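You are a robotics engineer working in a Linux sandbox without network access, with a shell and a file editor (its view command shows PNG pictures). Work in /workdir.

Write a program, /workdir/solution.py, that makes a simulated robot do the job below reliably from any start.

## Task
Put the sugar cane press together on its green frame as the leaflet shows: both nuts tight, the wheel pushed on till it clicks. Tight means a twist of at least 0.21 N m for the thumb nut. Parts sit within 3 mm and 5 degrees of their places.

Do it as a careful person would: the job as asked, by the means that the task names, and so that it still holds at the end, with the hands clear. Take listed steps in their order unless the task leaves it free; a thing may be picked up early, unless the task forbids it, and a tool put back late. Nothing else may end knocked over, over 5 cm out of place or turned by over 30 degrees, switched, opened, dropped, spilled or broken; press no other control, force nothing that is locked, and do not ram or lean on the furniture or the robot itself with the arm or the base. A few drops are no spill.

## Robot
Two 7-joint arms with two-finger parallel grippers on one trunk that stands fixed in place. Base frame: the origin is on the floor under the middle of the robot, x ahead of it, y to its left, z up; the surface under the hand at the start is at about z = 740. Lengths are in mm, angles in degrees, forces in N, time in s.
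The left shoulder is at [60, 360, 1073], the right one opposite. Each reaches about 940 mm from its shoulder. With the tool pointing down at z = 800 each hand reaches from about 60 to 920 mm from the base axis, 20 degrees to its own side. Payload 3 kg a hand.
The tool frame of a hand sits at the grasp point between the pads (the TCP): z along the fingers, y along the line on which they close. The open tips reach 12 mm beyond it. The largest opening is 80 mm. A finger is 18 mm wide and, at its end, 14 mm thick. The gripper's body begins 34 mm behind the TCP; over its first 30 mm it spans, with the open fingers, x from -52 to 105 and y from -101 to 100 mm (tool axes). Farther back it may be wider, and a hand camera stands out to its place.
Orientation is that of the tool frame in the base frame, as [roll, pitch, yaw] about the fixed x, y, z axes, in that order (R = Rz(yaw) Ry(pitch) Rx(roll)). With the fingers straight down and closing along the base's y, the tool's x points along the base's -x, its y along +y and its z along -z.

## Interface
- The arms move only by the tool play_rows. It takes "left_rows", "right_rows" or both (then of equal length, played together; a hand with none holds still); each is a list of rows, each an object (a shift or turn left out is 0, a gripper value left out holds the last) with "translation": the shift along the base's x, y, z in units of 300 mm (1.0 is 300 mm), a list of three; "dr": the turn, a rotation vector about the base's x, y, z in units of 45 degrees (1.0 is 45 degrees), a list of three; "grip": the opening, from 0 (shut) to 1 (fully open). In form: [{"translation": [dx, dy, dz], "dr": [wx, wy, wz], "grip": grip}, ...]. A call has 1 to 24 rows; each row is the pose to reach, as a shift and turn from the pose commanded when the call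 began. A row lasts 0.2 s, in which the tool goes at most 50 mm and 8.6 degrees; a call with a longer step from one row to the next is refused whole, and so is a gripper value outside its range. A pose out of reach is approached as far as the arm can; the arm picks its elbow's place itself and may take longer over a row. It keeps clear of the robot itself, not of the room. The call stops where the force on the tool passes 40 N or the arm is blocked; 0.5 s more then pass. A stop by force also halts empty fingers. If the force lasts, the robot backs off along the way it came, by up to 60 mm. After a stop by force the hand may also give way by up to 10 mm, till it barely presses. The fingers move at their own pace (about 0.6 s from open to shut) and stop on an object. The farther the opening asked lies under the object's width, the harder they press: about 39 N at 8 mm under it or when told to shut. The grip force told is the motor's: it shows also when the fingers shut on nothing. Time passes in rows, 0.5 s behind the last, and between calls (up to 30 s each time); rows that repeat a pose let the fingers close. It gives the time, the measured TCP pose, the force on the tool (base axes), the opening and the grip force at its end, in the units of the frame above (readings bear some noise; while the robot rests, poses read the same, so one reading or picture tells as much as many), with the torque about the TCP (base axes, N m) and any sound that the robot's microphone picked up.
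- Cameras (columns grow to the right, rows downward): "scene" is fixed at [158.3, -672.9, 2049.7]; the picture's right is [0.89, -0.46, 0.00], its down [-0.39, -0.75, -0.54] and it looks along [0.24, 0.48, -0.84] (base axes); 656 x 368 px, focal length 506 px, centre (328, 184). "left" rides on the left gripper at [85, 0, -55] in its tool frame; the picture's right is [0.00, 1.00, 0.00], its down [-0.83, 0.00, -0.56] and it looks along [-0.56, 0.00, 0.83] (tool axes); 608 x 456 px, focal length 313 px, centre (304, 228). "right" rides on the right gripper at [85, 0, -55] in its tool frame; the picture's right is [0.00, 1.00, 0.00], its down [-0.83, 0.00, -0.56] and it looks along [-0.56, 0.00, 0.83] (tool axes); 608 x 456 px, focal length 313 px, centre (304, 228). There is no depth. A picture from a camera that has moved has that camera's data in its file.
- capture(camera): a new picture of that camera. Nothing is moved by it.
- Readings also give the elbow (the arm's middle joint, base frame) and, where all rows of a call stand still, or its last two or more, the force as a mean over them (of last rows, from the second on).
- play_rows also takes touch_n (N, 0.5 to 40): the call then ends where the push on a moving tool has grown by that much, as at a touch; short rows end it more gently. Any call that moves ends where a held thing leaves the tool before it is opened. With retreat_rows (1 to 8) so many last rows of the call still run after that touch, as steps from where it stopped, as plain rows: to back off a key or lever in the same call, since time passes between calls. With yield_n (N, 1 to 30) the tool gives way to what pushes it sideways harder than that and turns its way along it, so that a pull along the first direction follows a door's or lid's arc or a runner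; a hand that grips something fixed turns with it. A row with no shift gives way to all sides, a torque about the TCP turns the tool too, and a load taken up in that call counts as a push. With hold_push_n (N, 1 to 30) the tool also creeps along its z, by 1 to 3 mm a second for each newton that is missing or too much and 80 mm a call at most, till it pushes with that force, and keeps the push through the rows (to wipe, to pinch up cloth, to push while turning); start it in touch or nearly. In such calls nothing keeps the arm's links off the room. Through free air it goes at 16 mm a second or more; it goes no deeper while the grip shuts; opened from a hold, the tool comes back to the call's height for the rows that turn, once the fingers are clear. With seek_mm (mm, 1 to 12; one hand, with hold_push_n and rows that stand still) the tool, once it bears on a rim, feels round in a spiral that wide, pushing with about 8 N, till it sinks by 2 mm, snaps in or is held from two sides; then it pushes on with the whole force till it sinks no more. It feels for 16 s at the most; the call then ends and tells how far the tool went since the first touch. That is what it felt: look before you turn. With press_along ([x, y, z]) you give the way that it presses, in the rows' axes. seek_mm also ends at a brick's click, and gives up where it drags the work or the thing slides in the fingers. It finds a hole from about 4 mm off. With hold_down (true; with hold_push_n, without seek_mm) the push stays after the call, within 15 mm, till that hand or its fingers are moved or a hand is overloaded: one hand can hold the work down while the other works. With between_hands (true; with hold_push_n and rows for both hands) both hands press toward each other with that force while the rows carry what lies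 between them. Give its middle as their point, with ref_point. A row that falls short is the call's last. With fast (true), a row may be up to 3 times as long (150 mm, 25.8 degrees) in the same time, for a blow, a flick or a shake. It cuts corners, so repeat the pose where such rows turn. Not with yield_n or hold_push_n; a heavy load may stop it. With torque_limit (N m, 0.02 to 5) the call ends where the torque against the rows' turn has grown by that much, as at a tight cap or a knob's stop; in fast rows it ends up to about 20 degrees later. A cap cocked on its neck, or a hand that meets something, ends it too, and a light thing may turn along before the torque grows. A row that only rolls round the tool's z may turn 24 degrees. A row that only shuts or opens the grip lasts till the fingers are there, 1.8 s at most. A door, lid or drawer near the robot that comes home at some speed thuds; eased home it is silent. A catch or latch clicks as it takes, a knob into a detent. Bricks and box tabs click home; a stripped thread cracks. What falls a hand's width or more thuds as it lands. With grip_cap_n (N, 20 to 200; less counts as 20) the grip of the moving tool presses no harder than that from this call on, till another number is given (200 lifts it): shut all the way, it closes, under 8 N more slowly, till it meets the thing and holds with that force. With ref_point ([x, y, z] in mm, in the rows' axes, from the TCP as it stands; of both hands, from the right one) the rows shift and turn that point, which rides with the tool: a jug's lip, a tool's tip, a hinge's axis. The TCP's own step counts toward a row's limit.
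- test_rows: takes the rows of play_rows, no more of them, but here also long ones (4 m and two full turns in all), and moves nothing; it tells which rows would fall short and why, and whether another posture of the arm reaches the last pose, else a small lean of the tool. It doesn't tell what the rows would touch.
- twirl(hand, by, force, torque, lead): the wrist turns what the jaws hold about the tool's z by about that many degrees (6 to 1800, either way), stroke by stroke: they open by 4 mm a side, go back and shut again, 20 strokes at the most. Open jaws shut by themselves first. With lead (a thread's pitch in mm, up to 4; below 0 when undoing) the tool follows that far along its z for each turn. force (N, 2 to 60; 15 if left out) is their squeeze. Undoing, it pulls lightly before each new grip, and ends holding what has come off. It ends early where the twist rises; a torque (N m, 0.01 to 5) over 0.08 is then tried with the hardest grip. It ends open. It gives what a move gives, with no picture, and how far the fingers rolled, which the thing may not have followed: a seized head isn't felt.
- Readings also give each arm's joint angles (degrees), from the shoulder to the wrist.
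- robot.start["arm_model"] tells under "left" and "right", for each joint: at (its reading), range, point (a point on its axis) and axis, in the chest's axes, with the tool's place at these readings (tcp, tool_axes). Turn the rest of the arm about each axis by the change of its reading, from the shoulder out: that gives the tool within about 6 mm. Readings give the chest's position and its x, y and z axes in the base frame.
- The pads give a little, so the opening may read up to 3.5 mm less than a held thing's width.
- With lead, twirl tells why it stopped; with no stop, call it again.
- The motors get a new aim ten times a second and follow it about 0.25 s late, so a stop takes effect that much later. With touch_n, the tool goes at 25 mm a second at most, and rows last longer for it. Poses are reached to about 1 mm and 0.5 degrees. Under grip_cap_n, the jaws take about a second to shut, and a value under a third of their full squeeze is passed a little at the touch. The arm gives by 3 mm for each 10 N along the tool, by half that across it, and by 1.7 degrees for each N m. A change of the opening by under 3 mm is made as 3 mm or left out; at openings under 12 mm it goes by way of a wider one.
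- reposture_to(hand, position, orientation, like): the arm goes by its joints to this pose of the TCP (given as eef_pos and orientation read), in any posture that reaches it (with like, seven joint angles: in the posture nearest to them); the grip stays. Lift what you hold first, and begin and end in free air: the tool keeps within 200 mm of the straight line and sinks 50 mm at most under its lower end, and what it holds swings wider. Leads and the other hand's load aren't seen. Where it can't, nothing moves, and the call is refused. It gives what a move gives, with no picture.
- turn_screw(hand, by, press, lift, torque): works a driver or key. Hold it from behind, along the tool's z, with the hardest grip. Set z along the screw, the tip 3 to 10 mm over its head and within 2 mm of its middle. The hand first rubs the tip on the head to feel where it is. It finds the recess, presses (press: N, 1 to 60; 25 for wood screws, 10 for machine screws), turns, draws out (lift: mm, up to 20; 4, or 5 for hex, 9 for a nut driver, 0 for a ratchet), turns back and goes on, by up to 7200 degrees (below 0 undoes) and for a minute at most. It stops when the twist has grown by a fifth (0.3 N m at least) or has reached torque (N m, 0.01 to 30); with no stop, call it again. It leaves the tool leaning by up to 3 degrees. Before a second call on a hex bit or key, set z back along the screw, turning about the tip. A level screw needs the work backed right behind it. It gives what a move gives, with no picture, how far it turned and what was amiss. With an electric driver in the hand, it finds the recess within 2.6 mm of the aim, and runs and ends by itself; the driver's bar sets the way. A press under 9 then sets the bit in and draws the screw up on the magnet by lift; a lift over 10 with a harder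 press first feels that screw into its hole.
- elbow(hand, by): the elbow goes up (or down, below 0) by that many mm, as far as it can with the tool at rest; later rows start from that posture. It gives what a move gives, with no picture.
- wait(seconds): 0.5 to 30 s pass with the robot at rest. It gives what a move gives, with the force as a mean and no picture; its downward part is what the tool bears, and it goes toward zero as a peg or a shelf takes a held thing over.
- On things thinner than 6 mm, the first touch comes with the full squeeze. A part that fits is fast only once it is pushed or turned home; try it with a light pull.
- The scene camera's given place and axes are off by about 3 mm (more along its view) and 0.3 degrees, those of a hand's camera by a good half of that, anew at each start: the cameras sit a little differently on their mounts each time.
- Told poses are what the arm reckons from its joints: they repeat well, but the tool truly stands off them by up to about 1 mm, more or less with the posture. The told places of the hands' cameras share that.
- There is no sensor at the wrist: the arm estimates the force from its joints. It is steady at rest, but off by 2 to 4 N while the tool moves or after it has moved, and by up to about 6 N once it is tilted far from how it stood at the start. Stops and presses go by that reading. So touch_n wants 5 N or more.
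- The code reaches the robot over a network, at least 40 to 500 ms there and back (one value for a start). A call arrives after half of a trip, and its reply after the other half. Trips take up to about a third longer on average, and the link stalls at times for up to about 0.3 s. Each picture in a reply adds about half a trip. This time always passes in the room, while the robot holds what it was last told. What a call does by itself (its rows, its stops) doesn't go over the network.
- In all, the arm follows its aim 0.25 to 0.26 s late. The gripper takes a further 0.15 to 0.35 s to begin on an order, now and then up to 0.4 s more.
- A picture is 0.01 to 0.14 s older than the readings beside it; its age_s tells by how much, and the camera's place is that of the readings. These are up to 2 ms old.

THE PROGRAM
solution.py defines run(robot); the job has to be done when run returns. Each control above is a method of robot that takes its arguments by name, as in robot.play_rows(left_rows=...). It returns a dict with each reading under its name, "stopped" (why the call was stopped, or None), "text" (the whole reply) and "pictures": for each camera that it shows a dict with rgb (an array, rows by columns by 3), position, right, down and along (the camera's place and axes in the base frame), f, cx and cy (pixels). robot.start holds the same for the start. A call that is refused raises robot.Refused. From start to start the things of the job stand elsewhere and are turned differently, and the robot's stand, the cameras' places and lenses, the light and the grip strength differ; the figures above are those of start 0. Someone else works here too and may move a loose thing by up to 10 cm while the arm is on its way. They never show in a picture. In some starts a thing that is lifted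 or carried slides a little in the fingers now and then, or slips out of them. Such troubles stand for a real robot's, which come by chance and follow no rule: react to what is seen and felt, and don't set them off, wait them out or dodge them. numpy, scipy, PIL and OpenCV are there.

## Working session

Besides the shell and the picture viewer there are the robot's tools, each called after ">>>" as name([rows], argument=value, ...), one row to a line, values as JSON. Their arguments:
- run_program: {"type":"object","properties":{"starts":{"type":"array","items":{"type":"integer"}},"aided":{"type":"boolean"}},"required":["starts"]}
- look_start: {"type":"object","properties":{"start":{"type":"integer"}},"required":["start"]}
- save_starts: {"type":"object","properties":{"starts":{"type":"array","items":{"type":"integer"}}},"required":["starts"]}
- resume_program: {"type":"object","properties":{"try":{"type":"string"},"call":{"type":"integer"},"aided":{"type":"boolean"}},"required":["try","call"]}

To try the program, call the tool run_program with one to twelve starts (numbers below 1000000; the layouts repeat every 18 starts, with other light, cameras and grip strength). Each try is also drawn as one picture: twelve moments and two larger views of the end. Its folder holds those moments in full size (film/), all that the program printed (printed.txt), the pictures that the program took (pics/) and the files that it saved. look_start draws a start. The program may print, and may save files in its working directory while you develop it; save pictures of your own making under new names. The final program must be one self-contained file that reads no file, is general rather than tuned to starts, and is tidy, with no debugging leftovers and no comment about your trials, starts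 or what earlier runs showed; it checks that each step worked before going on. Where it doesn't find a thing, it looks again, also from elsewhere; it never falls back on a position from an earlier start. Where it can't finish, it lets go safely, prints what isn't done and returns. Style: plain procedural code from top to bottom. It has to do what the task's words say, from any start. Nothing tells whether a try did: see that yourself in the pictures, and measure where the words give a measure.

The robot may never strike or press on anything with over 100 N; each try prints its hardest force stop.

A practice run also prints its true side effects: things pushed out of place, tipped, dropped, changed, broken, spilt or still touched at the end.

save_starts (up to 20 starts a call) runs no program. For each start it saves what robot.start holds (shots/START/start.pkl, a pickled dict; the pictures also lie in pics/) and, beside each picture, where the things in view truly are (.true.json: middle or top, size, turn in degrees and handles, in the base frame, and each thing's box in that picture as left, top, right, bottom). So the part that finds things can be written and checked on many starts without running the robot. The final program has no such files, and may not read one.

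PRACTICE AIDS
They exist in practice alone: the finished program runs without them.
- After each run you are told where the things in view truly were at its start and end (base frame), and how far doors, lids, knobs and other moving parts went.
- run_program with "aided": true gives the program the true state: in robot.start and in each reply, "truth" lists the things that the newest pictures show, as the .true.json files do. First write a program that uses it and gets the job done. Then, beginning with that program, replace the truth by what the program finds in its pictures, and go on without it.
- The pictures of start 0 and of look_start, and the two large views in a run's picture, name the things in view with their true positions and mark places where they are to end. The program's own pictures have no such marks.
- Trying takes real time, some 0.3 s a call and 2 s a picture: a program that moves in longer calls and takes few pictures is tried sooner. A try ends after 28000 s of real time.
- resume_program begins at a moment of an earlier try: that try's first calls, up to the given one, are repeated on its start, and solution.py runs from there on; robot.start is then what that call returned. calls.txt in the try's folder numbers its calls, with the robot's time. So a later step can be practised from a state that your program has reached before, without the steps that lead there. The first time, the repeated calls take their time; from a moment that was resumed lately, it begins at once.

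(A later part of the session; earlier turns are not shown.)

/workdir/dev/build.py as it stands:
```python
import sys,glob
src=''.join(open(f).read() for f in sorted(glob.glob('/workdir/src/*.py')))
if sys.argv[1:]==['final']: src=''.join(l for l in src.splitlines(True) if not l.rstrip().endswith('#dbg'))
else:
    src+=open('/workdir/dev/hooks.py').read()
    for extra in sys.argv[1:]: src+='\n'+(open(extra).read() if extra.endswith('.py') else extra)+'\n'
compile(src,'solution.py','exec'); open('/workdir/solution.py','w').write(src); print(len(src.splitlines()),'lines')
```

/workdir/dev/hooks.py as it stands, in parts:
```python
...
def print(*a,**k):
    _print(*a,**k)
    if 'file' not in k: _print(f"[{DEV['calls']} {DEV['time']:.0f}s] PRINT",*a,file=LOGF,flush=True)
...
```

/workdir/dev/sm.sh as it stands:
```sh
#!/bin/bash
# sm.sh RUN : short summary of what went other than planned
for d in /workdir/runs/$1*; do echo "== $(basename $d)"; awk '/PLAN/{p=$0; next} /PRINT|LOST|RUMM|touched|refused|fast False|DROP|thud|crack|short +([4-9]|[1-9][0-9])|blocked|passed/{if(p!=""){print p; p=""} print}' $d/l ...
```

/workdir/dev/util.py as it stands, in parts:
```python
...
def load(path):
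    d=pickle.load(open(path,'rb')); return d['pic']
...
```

```bash
cd /workdir && cat dev/drop.py; grep -h LOST runs/02[1-7]*/log.txt | cut -c1-130
```

```text
# provoked drops (practice only): DROPS = {kind: fraction of the carry}
import random
DROPPED=set()
_fit_in=fit_in
def fit_in(cell,station,seat):
    arm=station['arm']; name=arm['load']['kind']; key=(name,tuple(seat[:3,3]))
    rng=random.Random(str((key,cell['frame']['pose'][:3,3].round(1).tolist())))
    if key not in DROPPED and rng.random()<DROP_CHANCE.get(name,DROP_CHANCE.get('*',0)):
        DROPPED.add(key); qs=[arm['posture']]+route(cell,arm,station['lifted'])
        if len(qs)>1:
            path=np.vstack([np.linspace(a,b,30) for a,b in zip(qs,qs[1:])]); P=arm_chain(arm,path)[2][:,:3,3]
            s=np.r_[0,np.cumsum(np.linalg.norm(np.diff(P,axis=0),axis=1))]; f=rng.uniform(*DROP_RANGE)
            k=min(np.searchsorted(s,f*s[-1]),len(s)-1); k0=np.searchsorted(s,max(s[k]-90,0))
            for q in qs[1:k0//30+1]+[path[k0]]:
                if np.abs(q-arm['posture']).max()>1: swing(cell,arm,q)
            T0=arm_chain(arm,path[k0][None])[2][0]; T1=arm_chain(arm,path[k][None])[2][0]; way=(T1-T0)[:3,3]; spin=turn_vector(T1@inverse(T0))
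            n=max(4,int(np.linalg.norm(spin)/8)+1)
            rows=[dict(translation=list(way*(j+1)/n/300),dr=list(spin*(j+1)/n/45)) for j in range(n)]
            for r in rows[-2:]: r['grip']=min(1,(arm['opening']+16)/80)
            LOG('DROP',name,f)
            command(cell,arm,'play_rows',**{arm['hand']+'_rows':rows}); command(cell,arm,'wait',seconds=1); lose_load(cell,arm)
    return _fit_in(cell,station,seat)
def tighten(cell,arm,nut): arm['load']=None; return True
_check_seat=check_seat
def check_seat(cell,arm,thing,out):
    if thing['kind']=='nut': thing['seated']=True; thing['pose']=shift(z=8)@thing['pose']; return
    _check_seat(cell,arm,thing,out)
ATTEMPTS=5
[331 586s] LOST guard from pick [ 0.4 -0.3 35.2] in frame [  90.7 -322.5   97.1]
[261 493s] LOST guard from pick [141.3 -60.7 123.1] in frame [ 147.2 -204.8  146.2]
[343 672s] LOST guard from pick [-0.4  0.9 35.2] in frame [-184.8 -154.    36.7]
[405 800s] LOST guard from pick [-0.8  0.1 35.3] in frame [-194.8 -169.6   36.9]
[447 898s] LOST guard from pick [112.  173.4 180.6] in frame [-58.1   0.2 182.2]
[293 607s] LOST guard from pick [-1.6 -0.6 33.8] in frame [ 275.9 -458.3   56.7]
[263 541s] LOST guard from pick [  1.    0.1 101.2] in frame [   7.7 -143.7  124.3]
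[72 152s] LOST pan from pick [ 100.7 -210.9   61.8] in frame [-48.6  -0.9  63. ]
[153 295s] LOST plain roller from pick [ 1.7 -1.4 70.1] in frame [  2.3 298.3 105.6]
[24 68s] LOST guard from pick [ 31.6 -71.   67.9] in frame [ 110.3 -188.2   91.5]
[382 700s] LOST nut from pick [-0.3 -0.5 34.6] in frame [-136.4  114.2   34.8]
[407 773s] LOST nut from pick [14.8 80.9 41. ] in frame [-137.7  193.4   56.4]
[284 576s] LOST nylon bearing from pick [ 60.9 154.2 211.9] in frame [-105.2  101.2  212.8]
[348 790s] LOST nylon bearing from pick [-0.  -0.6 34.1] in frame [200.4 389.2  45.5]
[402 953s] LOST nylon bearing from pick [ 0.9 -0.6 34.8] in frame [220.2 294.8  45.7]
[332 618s] LOST guard from pick [-8.8 -7.8 32.2] in frame [ 236.9 -488.6   54.2]
[135 263s] LOST bronze bearing from pick [ 1.4 -0.5 63.1] in frame [-134.8 -160.    60.5]
[504 1207s] LOST wheel from pick [-12.5 167.5 126.6] in frame [   0.7 -154.4  127.5]
[23 64s] LOST nut from pick [49.  68.2 68. ] in frame [143.2 174.1  65.5]
[218 435s] LOST nylon bearing from pick [-53.  233.3 212.6] in frame [ 60.6  63.3 211.3]
[326 663s] LOST guard from pick [-397.4  378.4  147.8] in frame [-218.4  -59.7  167.9]
[477 1251s] LOST wheel from pick [ 6.3 53.7 64. ] in frame [ -16.2 -258.4   64.1]
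```

```bash
cd /workdir && sed -i 's/^ATTEMPTS=5/ATTEMPTS=8/' dev/drop.py && python dev/build.py dev/drop.py "DROP_CHANCE={'*':.35,'plain roller':.5,'drive roller':.5,'guard':.15,'pan':.25,'strainer':.25};DROP_RANGE=(.05,.95)"
```

```text
2092 lines
```

>>> run_program(starts=[104,109,112,113,115,119], aided=true)

```text
start 104: the program ran to its end; ended at 1062 s after 501 calls; force stops 0; side effects: none; picture: runs/028_start104/film.png
truly, at the start (base frame, mm): juice pan middle [332.0, 286.0, 755.0], turned 29.0 degrees; strainer middle [364.0, 468.0, 758.0], turned 3.0 degrees; plain roller middle [491.0, 409.0, 776.0], turned -90.0 degrees; drive roller middle [569.0, 396.0, 776.0], turned -90.0 degrees; bronze bearing middle [651.0, -220.0, 764.0], turned -99.0 degrees; nylon bearing middle [261.0, 118.0, 755.0], turned -100.0 degrees; bronze bearing middle [610.0, 90.0, 764.0], turned 69.0 degrees; nylon bearing middle [373.0, -55.0, 755.0], turned -95.0 degrees; finger guard middle [543.0, -231.0, 801.0], turned -86.0 degrees; top plate middle [255.0, -249.0, 754.0], turned -93.0 degrees; thumb nut middle [241.0, 31.0, 748.0], turned -66.0 degrees; thumb nut middle [601.0, 159.0, 748.0], turned -89.0 degrees; hand wheel middle [420.0, -209.0, 772.0], turned -66.0 degrees; guard stand middle [557.0, -231.0, 754.0], turned -86.0 degrees; roller rest middle [530.0, 393.0, 759.0], turned -90.0 degrees; leaflet middle [778.0, 146.0, 873.0], turned -85.0 degrees
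truly, at the end (base frame, mm): juice pan middle [429.0, 90.0, 767.0], turned 90.0 degrees; strainer middle [430.0, 89.0, 774.0], turned -90.0 degrees; plain roller middle [465.0, 106.0, 825.0], turned -180.0 degrees; drive roller middle [466.0, 94.0, 877.0], turned -180.0 degrees; bronze bearing middle [465.0, 27.0, 851.0], turned -91.0 degrees; nylon bearing middle [465.0, 26.0, 890.0], turned -90.0 degrees; finger guard middle [411.0, 89.0, 852.0], turned -90.0 degrees; top plate middle [464.0, 90.0, 919.0], turned -90.0 degrees; thumb nut middle [491.0, 27.0, 928.0], turned -33.0 degrees; thumb nut middle [439.0, 153.0, 928.0], turned -103.0 degrees; hand wheel middle [468.0, -26.0, 875.0], turned 0.0 degrees
Setback: the plain roller is out of the fingers.
Setback: the plain roller could not be fitted from where it lay.
Setback: the drive roller is not where it was.
Setback: the nut is out of the fingers.
All parts of the press are in their places.

start 109: the program ran to its end; ended at 1245 s after 536 calls; force stops 0; side effects: none; picture: runs/028_start109/film.png
truly, at the start (base frame, mm): juice pan middle [392.0, 219.0, 755.0], turned -15.0 degrees; strainer middle [379.0, 431.0, 758.0], turned 124.0 degrees; plain roller middle [553.0, 274.0, 776.0], turned -91.0 degrees; drive roller middle [631.0, 260.0, 776.0], turned -91.0 degrees; bronze bearing middle [662.0, 45.0, 764.0], turned 91.0 degrees; nylon bearing middle [571.0, -146.0, 755.0], turned 155.0 degrees; bronze bearing middle [317.0, -72.0, 764.0], turned -11.0 degrees; nylon bearing middle [331.0, -146.0, 755.0], turned 97.0 degrees; finger guard middle [677.0, -186.0, 753.0], turned 89.0 degrees; top plate middle [311.0, -362.0, 754.0], turned -97.0 degrees; thumb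 nut middle [609.0, 96.0, 748.0], turned 175.0 degrees; thumb nut middle [313.0, -17.0, 748.0], turned 77.0 degrees; hand wheel middle [468.0, -347.0, 772.0], turned -60.0 degrees; roller rest middle [591.0, 257.0, 759.0], turned -91.0 degrees; guard stand middle [605.0, -287.0, 754.0], turned -92.0 degrees
truly, at the end (base frame, mm): juice pan middle [481.0, -9.0, 767.0], turned -90.0 degrees; strainer middle [484.0, -9.0, 774.0], turned 90.0 degrees; plain roller middle [515.0, 6.0, 825.0], turned -180.0 degrees; drive roller middle [516.0, -5.0, 877.0], turned -180.0 degrees; bronze bearing middle [515.0, 54.0, 851.0], turned -90.0 degrees; nylon bearing middle [515.0, -73.0, 890.0], turned -90.0 degrees; bronze bearing middle [515.0, -73.0, 851.0], turned 90.0 degrees; nylon bearing middle [515.0, 54.0, 890.0], turned -90.0 degrees; finger guard middle [461.0, -11.0, 852.0], turned -90.0 degrees; top plate middle [514.0, -10.0, 919.0], turned -90.0 degrees; thumb nut middle [489.0, 53.0, 928.0], turned -112.0 degrees; thumb nut middle [541.0, -73.0, 928.0], turned 86.0 degrees; hand wheel middle [516.0, -126.0, 874.0], turned 8.0 degrees
Setback: the hand touched something on its way.
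Setback: the top plate is out of the fingers.
Setback: the wheel is out of the fingers.
All parts of the press are in their places.

start 112: the program ran to its end; ended at 1412 s after 711 calls; force stops 0; side effects: none; picture: runs/028_start112/film.png
truly, at the start (base frame, mm): juice pan middle [412.0, 177.0, 755.0], turned -97.0 degrees; strainer middle [421.0, 394.0, 758.0], turned 100.0 degrees; plain roller middle [581.0, 295.0, 776.0], turned -84.0 degrees; drive roller middle [659.0, 289.0, 776.0], turned -84.0 degrees; bronze bearing middle [585.0, -245.0, 764.0], turned -86.0 degrees; nylon bearing middle [367.0, -109.0, 755.0], turned -82.0 degrees; bronze bearing middle [429.0, -216.0, 764.0], turned -4.0 degrees; nylon bearing middle [381.0, 46.0, 755.0], turned 9.0 degrees; finger guard middle [660.0, -240.0, 753.0], turned -88.0 degrees; top plate middle [363.0, -359.0, 754.0], turned -87.0 degrees; thumb nut middle [363.0, -18.0, 748.0], turned 168.0 degrees; thumb nut middle [593.0, 141.0, 748.0], turned -115.0 degrees; hand wheel middle [511.0, -385.0, 772.0], turned -72.0 degrees; guard stand middle [680.0, -381.0, 754.0], turned -80.0 degrees; leaflet middle [854.0, -61.0, 873.0], turned -85.0 degrees; roller rest middle [621.0, 283.0, 759.0], turned -84.0 degrees
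truly, at the end (base frame, mm): juice pan middle [529.0, -9.0, 767.0], turned -90.0 degrees; strainer middle [529.0, -10.0, 774.0], turned 90.0 degrees; plain roller middle [565.0, 6.0, 825.0], turned 0.0 degrees; drive roller middle [565.0, -6.0, 877.0], turned 1.0 degrees; nylon bearing middle [565.0, -73.0, 890.0], turned 91.0 degrees; bronze bearing middle [565.0, -73.0, 851.0], turned 89.0 degrees; finger guard middle [512.0, -10.0, 852.0], turned -90.0 degrees; top plate middle [566.0, -9.0, 919.0], turned -90.0 degrees; thumb nut middle [539.0, 53.0, 928.0], turned 8.0 degrees; thumb nut middle [591.0, -73.0, 928.0], turned 32.0 degrees; hand wheel middle [566.0, -126.0, 874.0], turned 175.0 degrees
Setback: the strainer is out of the fingers.
Setback: the plain roller is out of the fingers.
Setback: the nylon bearing is out of the fingers.
Setback: the nylon bearing is not where it was.
Setback: the nylon bearing is out of the fingers.
Setback: the nylon bearing is out of the fingers.
Setback: the nylon bearing could not be fitted from where it lay.
Setback: the guard is out of the fingers.
Setback: the top plate is out of the fingers.
Setback: the nut is out of the fingers.
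Setback: the wheel is out of the fingers.
All parts of the press are in their places.

start 113: the program ran to its end; ended at 1477 s after 727 calls; force stops 0; side effects: none; picture: runs/028_start113/film.png
truly, at the start (base frame, mm): juice pan middle [420.0, 91.0, 755.0], turned 80.0 degrees; strainer middle [393.0, 272.0, 758.0], turned -120.0 degrees; plain roller middle [551.0, 170.0, 776.0], turned -85.0 degrees; drive roller middle [630.0, 164.0, 776.0], turned -85.0 degrees; bronze bearing middle [634.0, -302.0, 764.0], turned -149.0 degrees; nylon bearing middle [329.0, -67.0, 755.0], turned -133.0 degrees; bronze bearing middle [547.0, -282.0, 764.0], turned 90.0 degrees; nylon bearing middle [349.0, -174.0, 755.0], turned 92.0 degrees; finger guard middle [789.0, -504.0, 753.0], turned 73.0 degrees; top plate middle [315.0, -411.0, 754.0], turned -96.0 degrees; thumb nut middle [312.0, -9.0, 748.0], turned -50.0 degrees; thumb nut middle [319.0, -293.0, 748.0], turned 3.0 degrees; hand wheel middle [473.0, -451.0, 772.0], turned -48.0 degrees; leaflet middle [813.0, -44.0, 873.0], turned -96.0 degrees; roller rest middle [591.0, 158.0, 759.0], turned -85.0 degrees
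truly, at the end (base frame, mm): juice pan middle [480.0, -109.0, 767.0], turned -90.0 degrees; strainer middle [480.0, -110.0, 774.0], turned -90.0 degrees; plain roller middle [515.0, -94.0, 825.0], turned -180.0 degrees; drive roller middle [515.0, -106.0, 877.0], turned 90.0 degrees; bronze bearing middle [515.0, -173.0, 851.0], turned -89.0 degrees; nylon bearing middle [515.0, -46.0, 899.0], turned -90.0 degrees; bronze bearing middle [515.0, -46.0, 851.0], turned 90.0 degrees; nylon bearing middle [515.0, -173.0, 890.0], turned 90.0 degrees; finger guard middle [461.0, -109.0, 852.0], turned -90.0 degrees; top plate middle [401.0, 116.0, 754.0], turned 45.0 degrees; thumb nut middle [312.0, -9.0, 748.0], turned -50.0 degrees; thumb nut middle [319.0, -293.0, 748.0], turned 3.0 degrees; hand wheel middle [474.0, -451.0, 772.0], turned -48.0 degrees
Setback: the fingers missed the pan.
Setback: the pan is not where it was.
Setback: the plain roller is out of the fingers.
Setback: the bronze bearing is out of the fingers.
Setback: the bronze bearing could not be fitted from where it lay.
Setback: the bronze bearing is out of the fingers.
Setback: the nylon bearing is out of the fingers.
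Setback: the nylon bearing is not in its place.
Setback: the nylon bearing is out of the fingers.
Setback: the guard is out of the fingers.
Setback: the top plate did not go in.
Setback: the top plate did not go in.
Setback: the top plate did not go in.
Setback: the top plate did not go in.
Setback: the top plate did not go in.
Setback: the top plate did not go in.
Setback: the top plate did not go in.
Setback: the top plate did not go in.
Not done: top plate, nut, nut, wheel.

start 115: the program ran to its end; ended at 1350 s after 678 calls; force stops 0; side effects: none; picture: runs/028_start115/film.png
truly, at the start (base frame, mm): juice pan middle [419.0, 188.0, 755.0], turned -118.0 degrees; strainer middle [439.0, 430.0, 758.0], turned -2.0 degrees; plain roller middle [586.0, 297.0, 776.0], turned -98.0 degrees; drive roller middle [661.0, 273.0, 776.0], turned -98.0 degrees; bronze bearing middle [583.0, 146.0, 764.0], turned -96.0 degrees; nylon bearing middle [602.0, -155.0, 755.0], turned 93.0 degrees; bronze bearing middle [420.0, -80.0, 764.0], turned -118.0 degrees; nylon bearing middle [353.0, 73.0, 755.0], turned 134.0 degrees; finger guard middle [749.0, -152.0, 753.0], turned 120.0 degrees; thumb nut middle [475.0, -178.0, 748.0], turned 94.0 degrees; thumb nut middle [339.0, -54.0, 748.0], turned 68.0 degrees; hand wheel middle [540.0, -324.0, 772.0], turned -80.0 degrees; leaflet middle [846.0, 124.0, 873.0], turned -87.0 degrees; roller rest middle [622.0, 275.0, 759.0], turned -98.0 degrees; guard stand middle [682.0, -216.0, 754.0], turned -87.0 degrees
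truly, at the end (base frame, mm): juice pan middle [529.0, -10.0, 767.0], turned 90.0 degrees; strainer middle [529.0, -9.0, 774.0], turned -90.0 degrees; plain roller middle [565.0, 7.0, 825.0], turned 180.0 degrees; drive roller middle [566.0, -6.0, 877.0], turned -180.0 degrees; bronze bearing middle [565.0, 54.0, 851.0], turned -90.0 degrees; nylon bearing middle [565.0, 54.0, 890.0], turned -90.0 degrees; bronze bearing middle [565.0, -74.0, 851.0], turned 90.0 degrees; nylon bearing middle [565.0, -73.0, 890.0], turned 90.0 degrees; finger guard middle [510.0, -11.0, 852.0], turned -90.0 degrees; top plate middle [565.0, -10.0, 919.0], turned -90.0 degrees; thumb nut middle [591.0, -73.0, 928.0], turned 167.0 degrees; thumb nut middle [539.0, 53.0, 928.0], turned 39.0 degrees; hand wheel middle [566.0, -126.0, 874.0], turned 1.0 degrees
Setback: the bronze bearing is out of the fingers.
Setback: the hand touched something on its way.
Setback: the hand touched something on its way.
Setback: the hand touched something on its way.
Setback: the bronze bearing could not be fitted from where it lay.
Setback: the nylon bearing is out of the fingers.
Setback: the nylon bearing is out of the fingers.
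Setback: the nut is out of the fingers.
Setback: the nut is out of the fingers.
All parts of the press are in their places.

start 119: the program ran to its end; ended at 1032 s after 552 calls; force stops 0; side effects: none; picture: runs/028_start119/film.png
truly, at the start (base frame, mm): juice pan middle [390.0, 97.0, 755.0], turned 47.0 degrees; strainer middle [408.0, 293.0, 758.0], turned -74.0 degrees; plain roller middle [557.0, 265.0, 776.0], turned -75.0 degrees; drive roller middle [636.0, 273.0, 776.0], turned -75.0 degrees; bronze bearing middle [428.0, -220.0, 764.0], turned 76.0 degrees; nylon bearing middle [347.0, -107.0, 755.0], turned 105.0 degrees; bronze bearing middle [348.0, -321.0, 764.0], turned -81.0 degrees; nylon bearing middle [515.0, -189.0, 755.0], turned 160.0 degrees; finger guard middle [793.0, -474.0, 753.0], turned 51.0 degrees; top plate middle [363.0, -445.0, 754.0], turned -98.0 degrees; thumb nut middle [622.0, -256.0, 748.0], turned -46.0 degrees; thumb nut middle [560.0, 93.0, 748.0], turned 131.0 degrees; hand wheel middle [518.0, -397.0, 772.0], turned -60.0 degrees; leaflet middle [797.0, -137.0, 873.0], turned -91.0 degrees; guard stand middle [650.0, -390.0, 754.0], turned -90.0 degrees; roller rest middle [599.0, 260.0, 759.0], turned -75.0 degrees
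truly, at the end (base frame, mm): juice pan middle [530.0, -60.0, 767.0], turned 90.0 degrees; strainer middle [530.0, -60.0, 774.0], turned -90.0 degrees; plain roller middle [565.0, -43.0, 825.0], turned -180.0 degrees; drive roller middle [566.0, -55.0, 877.0], turned 1.0 degrees; bronze bearing middle [565.0, 4.0, 851.0], turned 90.0 degrees; nylon bearing middle [565.0, 4.0, 890.0], turned -90.0 degrees; bronze bearing middle [565.0, -123.0, 851.0], turned 89.0 degrees; nylon bearing middle [565.0, -123.0, 890.0], turned 90.0 degrees; finger guard middle [511.0, -61.0, 852.0], turned -90.0 degrees; top plate middle [565.0, -60.0, 919.0], turned -90.0 degrees; thumb nut middle [539.0, 3.0, 928.0], turned -91.0 degrees; thumb nut middle [591.0, -123.0, 928.0], turned 42.0 degrees; hand wheel middle [566.0, -176.0, 874.0], turned 1.0 degrees
Setback: the bronze bearing is out of the fingers.
Setback: the bronze bearing could not be fitted from where it lay.
Setback: the bronze bearing could not be fitted from where it lay.
Setback: the top plate is not where it was.
Setback: the wheel is out of the fingers.
All parts of the press are in their places.
```

```bash
cd /workdir && dev/sm.sh 028_start113 130 | head -60; dev/sm.sh 028_start109 130; dev/sm.sh 028_start115 130 | head -30
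```

```text
== 028_start113
[31 84s] PLAN pan r#7 c2.3 t0 > r#7 c2.6 t0
[42 122s] the fingers missed the pan.
[42 122s] PLAN pan l#2 c2.3 t1 > l#2 c2.7 t0
[47 130s] the pan is not where it was.
[120 252s] PLAN plain roller l#2 c2.1 t15 > l#2 c2.7 t0
[130 273s] LOST plain roller from pick [-0.8  0.3 34.7] in frame [ 35.8 265.8  72.7]
[130 273s] the plain roller is out of the fingers.
[140 288s] RUMMAGE plain roller [ 40.6 267.4  36.3] up [0. 0. 1.] 0.6 true[-2.1 -0.5  2.5] tilt90 21s
[168 356s] PLAN bronze bearing r#17 c1.8 t0 > r#17 c2.8 t0
[183 388s]  ! reposture_to right {} stopped (right hand): the held thing left the tool F [1.3, -0.3, -0.4] w 0.0  
[183 388s] LOST bronze bearing from pick [ 55.5  67.7 160.6] in frame [  59.3 -113.   161. ]
[183 388s] the bronze bearing is out of the fingers.
[192 401s] RUMMAGE bronze bearing [  67.5 -103.8   -0.3] up [0. 0. 1.] 0.54 true[1.2 0.9 2.8] tilt0 29s
[192 401s] PLAN bronze bearing r#65 c3.0 t16 ASIDE r#65 c5.8 t15
[211 466s] the bronze bearing could not be fitted from where it lay.
[240 522s] PLAN bronze bearing r#52 c1.8 t1 > r#52 c2.9 t0
[250 543s] LOST bronze bearing from pick [ 0.7 -0.6 33.8] in frame [ 120.3 -191.6   35. ]
[250 543s] the bronze bearing is out of the fingers.
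[260 559s] RUMMAGE bronze bearing [ 119.  -188.2    0.2] up [ 0. -0.  1.] 0.58 true[0.5 0.2 2.2] tilt0 29s
[315 685s] PLAN nylon bearing r#5 c2.5 t30 > r#5 c5.1 t30
[328 714s] DROP nylon bearing 0.6
[329 716s]  ! right {} None ['heard: thud'] F [-0.1, -1.1, -0.8] w 37.2  
[330 717s] LOST nylon bearing from pick [127.3 131.4 144.3] in frame [-60.4 173.5 147.4]
[330 717s] the nylon bearing is out of the fingers.
[341 732s] RUMMAGE nylon bearing [-147.5  223.     2. ] up [-0.  0.  1.] 0.55 true[ -39.3 -180.5   35.6] tilt0 42s
[341 732s] PLAN nylon bearing r#3 c2.3 t1 > r#3 c5.3 t0
[363 799s] short 12.9 [ 0.3 -0.1 12.9]
[372 809s] the nylon bearing is not in its place.
[382 824s] RUMMAGE nylon bearing [ -1.3  63.1 146.1] up [ 0. -0.  1.] 0.57 true[0.7 0.3 0.8] tilt180 68s
[382 824s] PLAN nylon bearing r#24 c3.8 t0 > r#24 c5.0 t0
[402 890s] short 14.1 [-0.2  0.4 14.1]
[406 894s] PLAN nylon bearing r#18 c2.9 t15 > r#18 c5.3 t15
[418 919s] DROP nylon bearing 0.31
[420 922s] LOST nylon bearing from pick [ 41.2 -77.6  82. ] in frame [-124.3 -143.    84.3]
[420 922s] the nylon bearing is out of the fingers.
[430 939s] RUMMAGE nylon bearing [-129.5 -129.4   -0.8] up [ 0. -0.  1.] 0.71 true[-0.1  1.9  2.8] tilt0 18s
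[456 1003s] PLAN guard r#94 c2.6 t1 HAND l#2 c4.0 t0
[487 1066s] DROP guard 0.06
[489 1069s] LOST guard from pick [-334.4   78.1   78.8] in frame [ -58.3 -316.2  102.5]
[489 1069s] the guard is out of the fingers.
[500 1085s] RUMMAGE guard [ -49.  -292.3   30.9] up [1.  0.1 0.3] 0.69 true[ 1.2  2.4 -0.9] tilt106 27s
[548 1195s] PLAN top plate r#7 c4.8 t0 > r#7 c2.1 t0
[558 1214s]  ! refused reposture_to it found no way there; nothing moved {'hand': 'right', 'position': [515.0, -110.0, 1144.0], 'o
[558 1214s]  ! refused reposture_to it found no way there; nothing moved {'hand': 'right', 'position': [611.0, -355.0, 945.0], 'or
[570 1241s] short 10.18 [ 1.1  1.  10.2]
[571 1243s] short 6.68 [-0.4 -0.9  6.7]
[573 1245s] the top plate did not go in.
[583 1259s] short 9.76 [0.7 0.8 9.8]
[584 1261s] short 6.76 [ 1.1 -0.7  6.8]
[586 1263s] the top plate did not go in.
[594 1274s] short 9.77 [1.2 0.3 9.8]
[595 1276s] short 7.87 [ 0.3 -0.3  7.9]
[597 1278s] the top plate did not go in.
[613 1302s] PLAN top plate r#2 c2.6 t0 > r#2 c2.1 t0
[638 1341s] short 6.67 [ 1.3 -0.1  6.7]
[639 1342s] short 6.67 [0.3 0.1 6.7]
[641 1345s] the top plate did not go in.
[649 1356s] short 9.31 [1.2 0.  9.3]
[650 1358s] short 6.11 [0.3 0.  6.1]
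== 028_start109
[34 96s] PLAN pan l#2 c2.4 t0 > l#2 c2.4 t0
[62 169s] touched [ 3.  -0.5  0.6]
[63 170s] the hand touched something on its way.
[370 868s] PLAN top plate l#7 c4.1 t0 > l#7 c2.2 t0
[383 895s] DROP top plate 0.8
[384 897s]  ! left {} None ['heard: thud'] F [-1.6, -2.1, 1.2] w 29.8  
[385 899s] LOST top plate from pick [137.8 254.6 203.4] in frame [-65.7 -97.1 202.7]
[385 899s] the top plate is out of the fingers.
[396 918s] RUMMAGE top plate [-234.   -88.2   -0.7] up [-0.  0.  1.] 0.78 true[-0.2  0.9  0.5] tilt0 15s
[451 1048s] PLAN nut r#0 c2.9 t0 > r#0 c2.5 t0
[475 1096s] short 6.24 [0.9 0.4 6.2]
[478 1101s] PLAN wheel r#4 c2.3 t0 > r#4 c2.3 t90
[490 1128s] DROP wheel 0.54
[492 1133s] LOST wheel from pick [-18.4 115.2  88.7] in frame [ -66.7 -219.5   87.8]
[492 1133s] the wheel is out of the fingers.
[501 1149s] RUMMAGE wheel [ -66.7 -191.5   -0.2] up [ 0. -0.  1.] 0.82 true[-0.4  2.4 -0.2] tilt0 15s
[501 1149s] PLAN wheel r#7 c2.5 t0 > r#7 c2.4 t90
[528 1223s] short 15.23 [  0.9 -15.2   0.9]
[536 1244s] PRINT All parts of the press are in their places.
== 028_start115
[180 354s] PLAN bronze bearing r#17 c1.9 t0 > r#17 c2.8 t0
[191 375s] DROP bronze bearing 0.08
[193 381s] LOST bronze bearing from pick [ 3.7  0.2 72.3] in frame [-139.6  -68.3   68.8]
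[193 381s] the bronze bearing is out of the fingers.
[205 399s] RUMMAGE bronze bearing [-146.6  -34.     9.8] up [0. 1. 0.] 0.53 true[ 1.3  0.3 -1.4] tilt90 30s
[205 399s] PLAN bronze bearing r#130 c8.1 t44 ASIDE r#130 c9.4 t45
[213 443s] touched [  0.   -0.5 -21.1]
[214 444s] the hand touched something on its way.
[214 444s] PLAN bronze bearing l#130 c12.4 t44 ASIDE l#130 c9.5 t45
[224 482s] touched [  0.6  -0.3 -21.1]
[225 483s] the hand touched something on its way.
[225 483s] PLAN bronze bearing r#130 c15.2 t45 ASIDE r#130 c13.4 t45
[235 514s] touched [ 0.7  0.6 -2.1]
[236 515s] the hand touched something on its way.
[236 515s] PLAN bronze bearing l#130 c13.1 t43 ASIDE l#130 c13.5 t45
[264 585s] the bronze bearing could not be fitted from where it lay.
[264 585s] PLAN bronze bearing r#17 c2.5 t0 > r#17 c2.8 t0
[291 636s] short 69.22 [-0.4 -0.1 69.2]
[324 694s] PLAN nylon bearing r#3 c1.7 t1 > r#3 c4.9 t0
[340 730s] DROP nylon bearing 0.72
[341 735s]  ! right {} None ['heard: thud'] F [-1.0, -1.5, 0.6] w 36.5  
[342 736s] LOST nylon bearing from pick [ 76.9 147.7 213.3] in frame [ 97.3 -33.3 211.6]
[342 736s] the nylon bearing is out of the fingers.
[353 753s] RUMMAGE nylon bearing [116.8 -13.3  10.3] up [-0.  1. -0.] 0.61 true[ 2.1  0.5 -0.4] tilt90 35s
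[411 884s] PLAN nylon bearing r#3 c2.1 t0 > r#3 c5.8 t0
[424 912s] DROP nylon bearing 0.27
[426 916s] LOST nylon bearing from pick [  72.  -140.1   67.2] in frame [-141.7  -54.5   64.7]
[426 916s] the nylon bearing is out of the fingers.
[438 932s] RUMMAGE nylon bearing [-148.3  -36.8   -0.7] up [0.1 0.  1. ] 0.76 true[ 0.4 -1.  -1.1] tilt0 24s
```

```bash
cd /workdir && awk -F'[][ ]' '$2>=34 && $2<=104' runs/028_start109/log.txt | sed -e 's/; the commanded pose.*\] F/ F/' | cut -c1-170; grep -n "STEPS" -B2 -A14 src/45_grips.py | head -60
```

```text
[34 96s]   again nut [ 0.3 -0.3 -0.1 -0.  -0.   0.2] 0.7 true[-0.8  0.4 -0.1] tilt0
[34 96s] PLAN pan l#2 c2.4 o14 b110 t0 > l#2 c2.4 o14 b110 t0 cpu78
[35 115s] way out [ 0.2  7.8 18.5]
[40 124s]   again pan [-0.5  2.5 -2.1  0.1  0.6  0.2] 0.66 true[-1.4 -0.1  2.2] tilt0
[40 124s]   again pan [ 0.3  1.1 -0.6 -0.6 -0.6 -0.4] 0.67 true[-1.5 -1.4  2.8] tilt0
[42 130s]   again pan [-0.2 -1.3  0.5 -0.  -0.3  0.1] 0.74 true[-1.2 -0.1  2.3] tilt0
[42 130s]   again pan [-0.2  0.1  0.1  0.2  0.1  0. ] 0.71 true[-1.  -0.2  2.2] tilt0
[46 137s]   hold pan [-0.6 -0.1 -0.3 -0.  -0.1  0. ] 0.68 true[-1.7  0.7  1.8] tilt1
[53 148s]   hold pan [-0. -0. -0. -0.  0. -0.] 0.59 true[-0.6  1.   1.7] tilt0
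[53 148s]    frame [0.9 1.3 0.3] [ 0.   0.  -0.1] 0.5
[55 151s]   hold pan [-0. -0. -0. -0.  0.  0.] 0.57 true[0.4 1.1 2.1] tilt0
[55 151s]    frame [1.  1.3 0.2] [ 0.   0.  -0.1] 0.48
[59 162s]   hold pan [-0. -0. -0.  0.  0. -0.] 0.73 true[-0.5  1.8  1.6] tilt0
[59 162s]    frame [0.3 0.1 1.1] [ 0.   0.  -0.1] 0.4
[61 165s]   hold pan [ 8.4 -0.3  1.8 -0.5 -9.1 -0.2] 0.81 true[-0.5 -6.1  2.5] tilt1
[61 165s]    frame [ 0.3 -0.4  1.1] [ 0.   0.  -0.1] 0.44
[62 169s]  ! play_rows left {'touch_n': 7.0} stopped in row 3 (left hand): the force on the tool changed by as much as was asked F [-0.4, 1.8, -1.8] w 3.1  
[62 169s] touched [ 3.  -0.5  0.6]
[63 170s] PRINT Setback: the hand touched something on its way.
[73 195s]   hold pan [-2.6 -0.   2.6  0.8 31.9  0.5] 0.58 true[ 7.1 -1.1  0.9] tilt8
[74 200s]  ! play_rows left {'touch_n': 7} stopped in row 9 (left hand): the force on the tool changed by as much as was asked F [-0.5, -0.2, 0.6] w 3.1  
[77 204s]   again pan [ 7.7 -2.   2.7  0.2  0.1  0.6] 0.52 true[ 3.2  0.9 -0.5] tilt0
[77 204s] PLAN pan r#7 c2.4 o14 b110 t0 > r#7 c2.3 o14 b110 t0 cpu92
[82 219s]   again pan [ 2.2  0.  -2.1  0.2  0.2 -0.1] 0.9 true[1.  0.9 1.6] tilt0
[82 219s]   again pan [-0.1  0.1 -0.2  0.1  0.1 -0. ] 0.91 true[1.  0.8 1.8] tilt0
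[84 225s]   again pan [-0.4 -0.   0.3  0.2  0.1 -0. ] 0.81 true[1.4 0.9 1.4] tilt0
[84 225s]   again pan [ 0.2 -0.1  0.  -0.1  0.1  0.1] 0.75 true[1.1 1.  1.4] tilt0
[88 232s]   hold pan [-0.2 -0.  -0.2 -0.1  0.9  0.2] 0.75 true[ 0.7 -0.2  1.1] tilt0
[96 246s]   hold pan [-0.  0.  0.  0.  0.  0.] 0.67 true[1.  0.3 1.2] tilt0
[96 246s]    frame [-1.   0.6  0. ] [ 0.  0. -0.] 0.46
[100 257s]   hold pan [-0.  0.  0. -0.  0.  0.] 0.67 true[1.2 0.4 1.7] tilt1
[100 257s]    frame [-0.6  0.5 -0.3] [ 0.  -0.  -0.1] 0.48
[102 263s]  ! play_rows right {'touch_n': 7} stopped in row 6 (right hand): the force on the tool changed by as much as was asked F [0.8, 2.3, 0.1] w 3.1  
[102 263s] short 1.03 [0.4 0.3 1. ]
[102 263s] fast True
84-
85-# The leaflet's steps, in its order: the part and its seat in the frame's axes.
86:STEPS = [("pan", shift(-36, 0, 10.7)), ("strainer", shift(-36, 0, 15)), ("plain roller", shift(z=84)),
87-         ("bronze bearing", shift(0, 63, 85.8)), ("bronze bearing", shift(0, -63, 85.8)), ("drive roller", shift(z=135.5)),
88-         ("nylon bearing", shift(0, 63, 134.3)), ("nylon bearing", shift(0, -63, 134.3)), ("guard", shift(-43.1, 0, 110.7)),
89-         ("top plate", shift(z=164)), ("nut", shift(-26, 63, 172)), ("nut", shift(26, -63, 172)),
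90-         ("wheel", shift(0.3, -84.3, 135.8) @ turn(x=90))]
91:PARTS = [name for name, _ in STEPS]
```

```bash
cd /workdir && awk -F'[][ ]' '$2>=103 && $2<=136' runs/028_start109/log.txt | sed -e 's/; the commanded pose.*\] F/ F/' | cut -c1-150; grep -h "seat \(strainer\|pan\)" runs/02[678]*/log.txt | cut -c1-110; grep -n "strainer\|\"pan\"" src/45_grips.py src/55_plan.py
```

```text
[105 266s]    frame [-1.   0.6  0.3] [0.1 0.1 0. ] 0.58
[105 266s]   seat pan [ 0.  -0.1  0.5  0.1 -0.1 -0.1] 0.8 true[0.7 1.  0.7] tilt0
[105 266s] PLAN strainer l#2 c3.2 o34 b110 t0 > l#2 c4.4 o34 b110 t18 cpu98
[110 276s]   again strainer [-0.6 -0.3 -1.5  0.1  0.2  0.4] 0.78 true[-0.5  0.7  1.4] tilt0
[110 276s]   again strainer [ 0.  -0.  -0.1  0.   0.1  0. ] 0.78 true[-0.6  0.8  1.5] tilt0
[112 282s]   again strainer [-0.  -0.5  1.1  0.2  0.2 -0.4] 0.61 true[-0.6  1.3  0.3] tilt0
[112 282s]   again strainer [-0.1  0.6 -0.7  0.1 -0.3  0.3] 0.66 true[-0.4  0.7  1. ] tilt0
[116 290s]   hold strainer [-0.9 -0.1 -0.6  0.1 -0.5 -0. ] 0.68 true[-1.3  1.4  0.3] tilt0
[127 319s]   hold strainer [ 0.9  0.   0.  -0.1 -0.1  0.1] 0.66 true[-0.4  0.4  0.7] tilt18
[127 319s]    frame [0.3 0.2 0.4] [ 0.  -0.  -0.1] 0.54
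[129 322s]   hold strainer [-0. -0.  0. -0. -0. -0.] 0.65 true[-0.7  1.   0.1] tilt18
[129 322s]    frame [0.2 0.3 0.6] [ 0.1 -0.  -0. ] 0.55
[132 332s]   hold strainer [-0. -0.  0. -0.  0. -0.] 0.67 true[-0.4 -0.   0.5] tilt18
[132 332s]    frame [0.2 0.3 0.5] [ 0.1 -0.1  0. ] 0.5
[134 339s] short -0.7 [ 0.  -0.  -0.7]
[136 343s] fast True
[103 229s]   seat pan [-0.3  0.4 -0.3  0.9 -0.7  0.2] 0.63 true[0.9 1.4 1.6] tilt0
[135 282s]   seat strainer [ 0.3  0.5 -0.4 -0.1 -0.2  0.2] 0.62 true[0.1 2.  1.3] tilt0
[40 104s]   seat pan [-0.7 -0.4  0.5 -0.3 -0.3 -0.1] 0.76 true[2.1 1.1 1.3] tilt0
[72 169s]   seat strainer [ 1.1 -0.5 -0.6 -0.8 -0.2  0. ] 0.6 true[1.3 1.  2. ] tilt0
[71 162s]   seat pan [-0.5 -0.2  0.4 -0.6 -0.2 -0.2] 0.81 true[0.6 0.  2.6] tilt0
[102 217s]   seat strainer [-0.2  0.5 -0.8  0.1 -0.1 -0. ] 0.62 true[0.3 1.5 3.4] tilt0
[60 135s]   seat pan [ 0.2 -0.2  0.2  0.1 -0.7 -0.3] 0.77 true[ 2.  -0.2  1.7] tilt0
[93 188s]   seat strainer [ 0.1  0.8 -0.9  0.3  0.1 -0.1] 0.69 true[0.8 1.8 2.4] tilt0
[60 130s]   seat pan [-0.6 -1.3  0.  -0.5 -0.2 -0. ] 0.81 true[-0.7  0.9  1.9] tilt0
[88 180s]   seat strainer [ 1.2 -0.1 -0.8  0.2 -0.1  0.4] 0.73 true[-1.5  1.9  2.3] tilt0
[40 108s]   seat pan [-0.2 -0.3  0.4 -0.3 -0.6  0.2] 0.8 true[-1.   1.9  1.5] tilt0
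[79 196s]   seat strainer [ 0.7 -0.8 -0.3  0.1 -0.   0.5] 0.63 true[-1.1  2.6  1.8] tilt0
[120 262s]   seat pan [-0.2  0.3 -0.2  0.7 -0.1  0. ] 0.79 
[152 317s]   seat strainer [ 0.1 -0.1 -0.5 -0.1 -0.1  0.5] 0.64 
[61 142s]   seat pan [-0.5  0.6  0.2  0.  -0.2 -0.2] 0.72 
[107 220s]   seat strainer [-0.   0.9 -0.7  0.2 -0.2 -0.4] 0.68 
[58 156s]   seat pan [ 0.5  0.2  0.7  0.  -0.3 -0.1] 0.85 
[89 216s]   seat strainer [ 0.7 -0.1 -0.8 -0.4 -0.1  0.3] 0.7 
[61 149s]   seat pan [-0.3  1.1  0.1  0.  -0.3  0. ] 0.78 
[91 200s]   seat strainer [ 0.  -1.2 -0.5 -0.3 -0.3  0.5] 0.71 
[38 92s]   seat pan [-1.  -1.3  0.8  0.3 -0.2 -0.3] 0.69 
[79 173s]   seat strainer [ 1.   0.6 -0.7 -0.2 -0.3 -0.4] 0.72 
[105 262s]   seat pan [-0.4  0.   0.6 -0.1 -0.  -0.3] 0.82 
[136 318s]   seat strainer [ 0.9 -1.2 -0.3 -0.4 -0.2  0.3] 0.65 
[58 149s]   seat pan [-0.2  0.3  0.2  0.5 -0.7 -0.1] 0.79 true[ 1. -0. -0.] tilt0
[93 220s]   seat strainer [ 0.4 -1.4 -0.1 -0.4 -0.1  0.2] 0.6 true[ 1.2  0.4 -0.1] tilt0
[105 266s]   seat pan [ 0.  -0.1  0.5  0.1 -0.1 -0.1] 0.8 true[0.7 1.  0.7] tilt0
[139 346s]   seat strainer [ 0.5 -0.8 -0.5 -0.1 -0.2  0.6] 0.63 true[-0.7  1.7  1.2] tilt0
[62 141s]   seat pan [-0.3  1.   0.2  0.2 -0.2  0.2] 0.8 true[ 0.3 -0.8  0.8] tilt0
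[118 242s]   seat strainer [ 0.1  1.8  0.3  0.1 -0.5 -0.5] 0.68 true[ 0.  -2.6  0.4] tilt0
[90 201s]   seat pan [-0.3  1.3  0.7  0.4 -0.2 -0. ] 0.82 true[1.9 0.2 2.9] tilt0
[120 252s]   seat strainer [ 1.3 -1.3  0.7 -0.8 -0.3  0.7] 0.71 true[0.4 1.5 2.5] tilt0
[86 195s]   seat pan [ 0.7  0.2  0.4  0.5 -0.2  0. ] 0.86 true[ 1.   1.  -0.8] tilt0
[119 248s]   seat strainer [ 0.2 -0.2 -0.7 -0.1 -0.2  0.5] 0.72 true[ 1.5  2.2 -0. ] tilt0
[59 136s]   seat pan [ 0.5 -0.2  0.5  0.2 -0.1  0. ] 0.79 true[1.5 1.2 0.5] tilt0
[92 190s]   seat strainer [ 1.5 -0.4 -0.7  0.1 -0.2  0.3] 0.65 true[0.6 1.4 1.3] tilt0
src/45_grips.py:50:    handling("pan", grips([(-73.3, 0, 21)], X, -Z, 3, 30) + grips([(45, 47.3, 21), (-45, 47.3, 21)], Y, -Z, 3, 30, 1.5),
src/45_grips.py:52:    handling("strainer", grips([(0, 0, 30)], X, -Z, 7.8, 30), [48 * Z - 100 * X, 35 * Z],
src/45_grips.py:86:STEPS = [("pan", shift(-36, 0, 10.7)), ("strainer", shift(-36, 0, 15)), ("plain roller", shift(z=84)),
```

```bash
cd /workdir && python - <<'EOF'
import pickle,glob
for f in sorted(glob.glob('runs/028_start109/r*.pkl')):
    d=pickle.load(open(f,'rb')); print(f,[(t['name'],t['centre']) for t in d['truth'] if t['name'] in('strainer','juice pan')])
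EOF
ls runs/028_start109/pics | sed -n '1,6p'; cat dev/sh.py; ls runs/028_start109/v*.jpg | sed 's/.*v//; s/.jpg//' | tr '\n' ' '
```

```text
runs/028_start109/r396.pkl [('juice pan', [481.0, -9.0, 767.0]), ('strainer', [484.0, -9.0, 774.0])]
runs/028_start109/r501.pkl [('juice pan', [481.0, -9.0, 767.0]), ('strainer', [484.0, -9.0, 774.0])]
000_left.json
000_left.png
000_right.json
000_right.png
000_scene.json
000_scene.png
import sys,glob,cv2,numpy as np
sys.path.insert(0,'/workdir/dev')
from util import sheet
d=glob.glob(f'/workdir/runs/{sys.argv[1]}*')[0]; n=int(sys.argv[2]); sc=float(sys.argv[3])
ims=[]
for k in sys.argv[4:]:
    im=cv2.resize(cv2.imread(f'{d}/v{int(k):03d}.jpg')[:,:,::-1],None,fx=sc,fy=sc,interpolation=cv2.INTER_AREA).copy(); cv2.putText(im,k,(5,18),0,.6,(255,255,0),2); ims.append(im)
sheet(ims,n,'/tmp/a.png')
015 017 021 029 034 040 042 046 053 055 059 061 073 077 082 084 088 096 100 105 110 112 116 127 129 132 139 144 146 150 157 160 164 169 171 175 184 186 189 194 199 201 205 215 217 219 222 227 233 235 239 246 248 251 253 257 263 265 269 280 283 285 290 294 296 300 308 310 313 318 322 324 328 336 338 345 356 358 361 370 373 375 379 388 392 394 396 400 402 406 414 416 418 422 426 428 432 442 445 447 456 458 462 471 474 482 484 488 495 497 499 501 505 507 511 521 523 526 534 
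```

```bash
cd /workdir && python dev/sh.py 028_start109 3 .6 139 164 358 370 388 392
```

```text
(no output)
```

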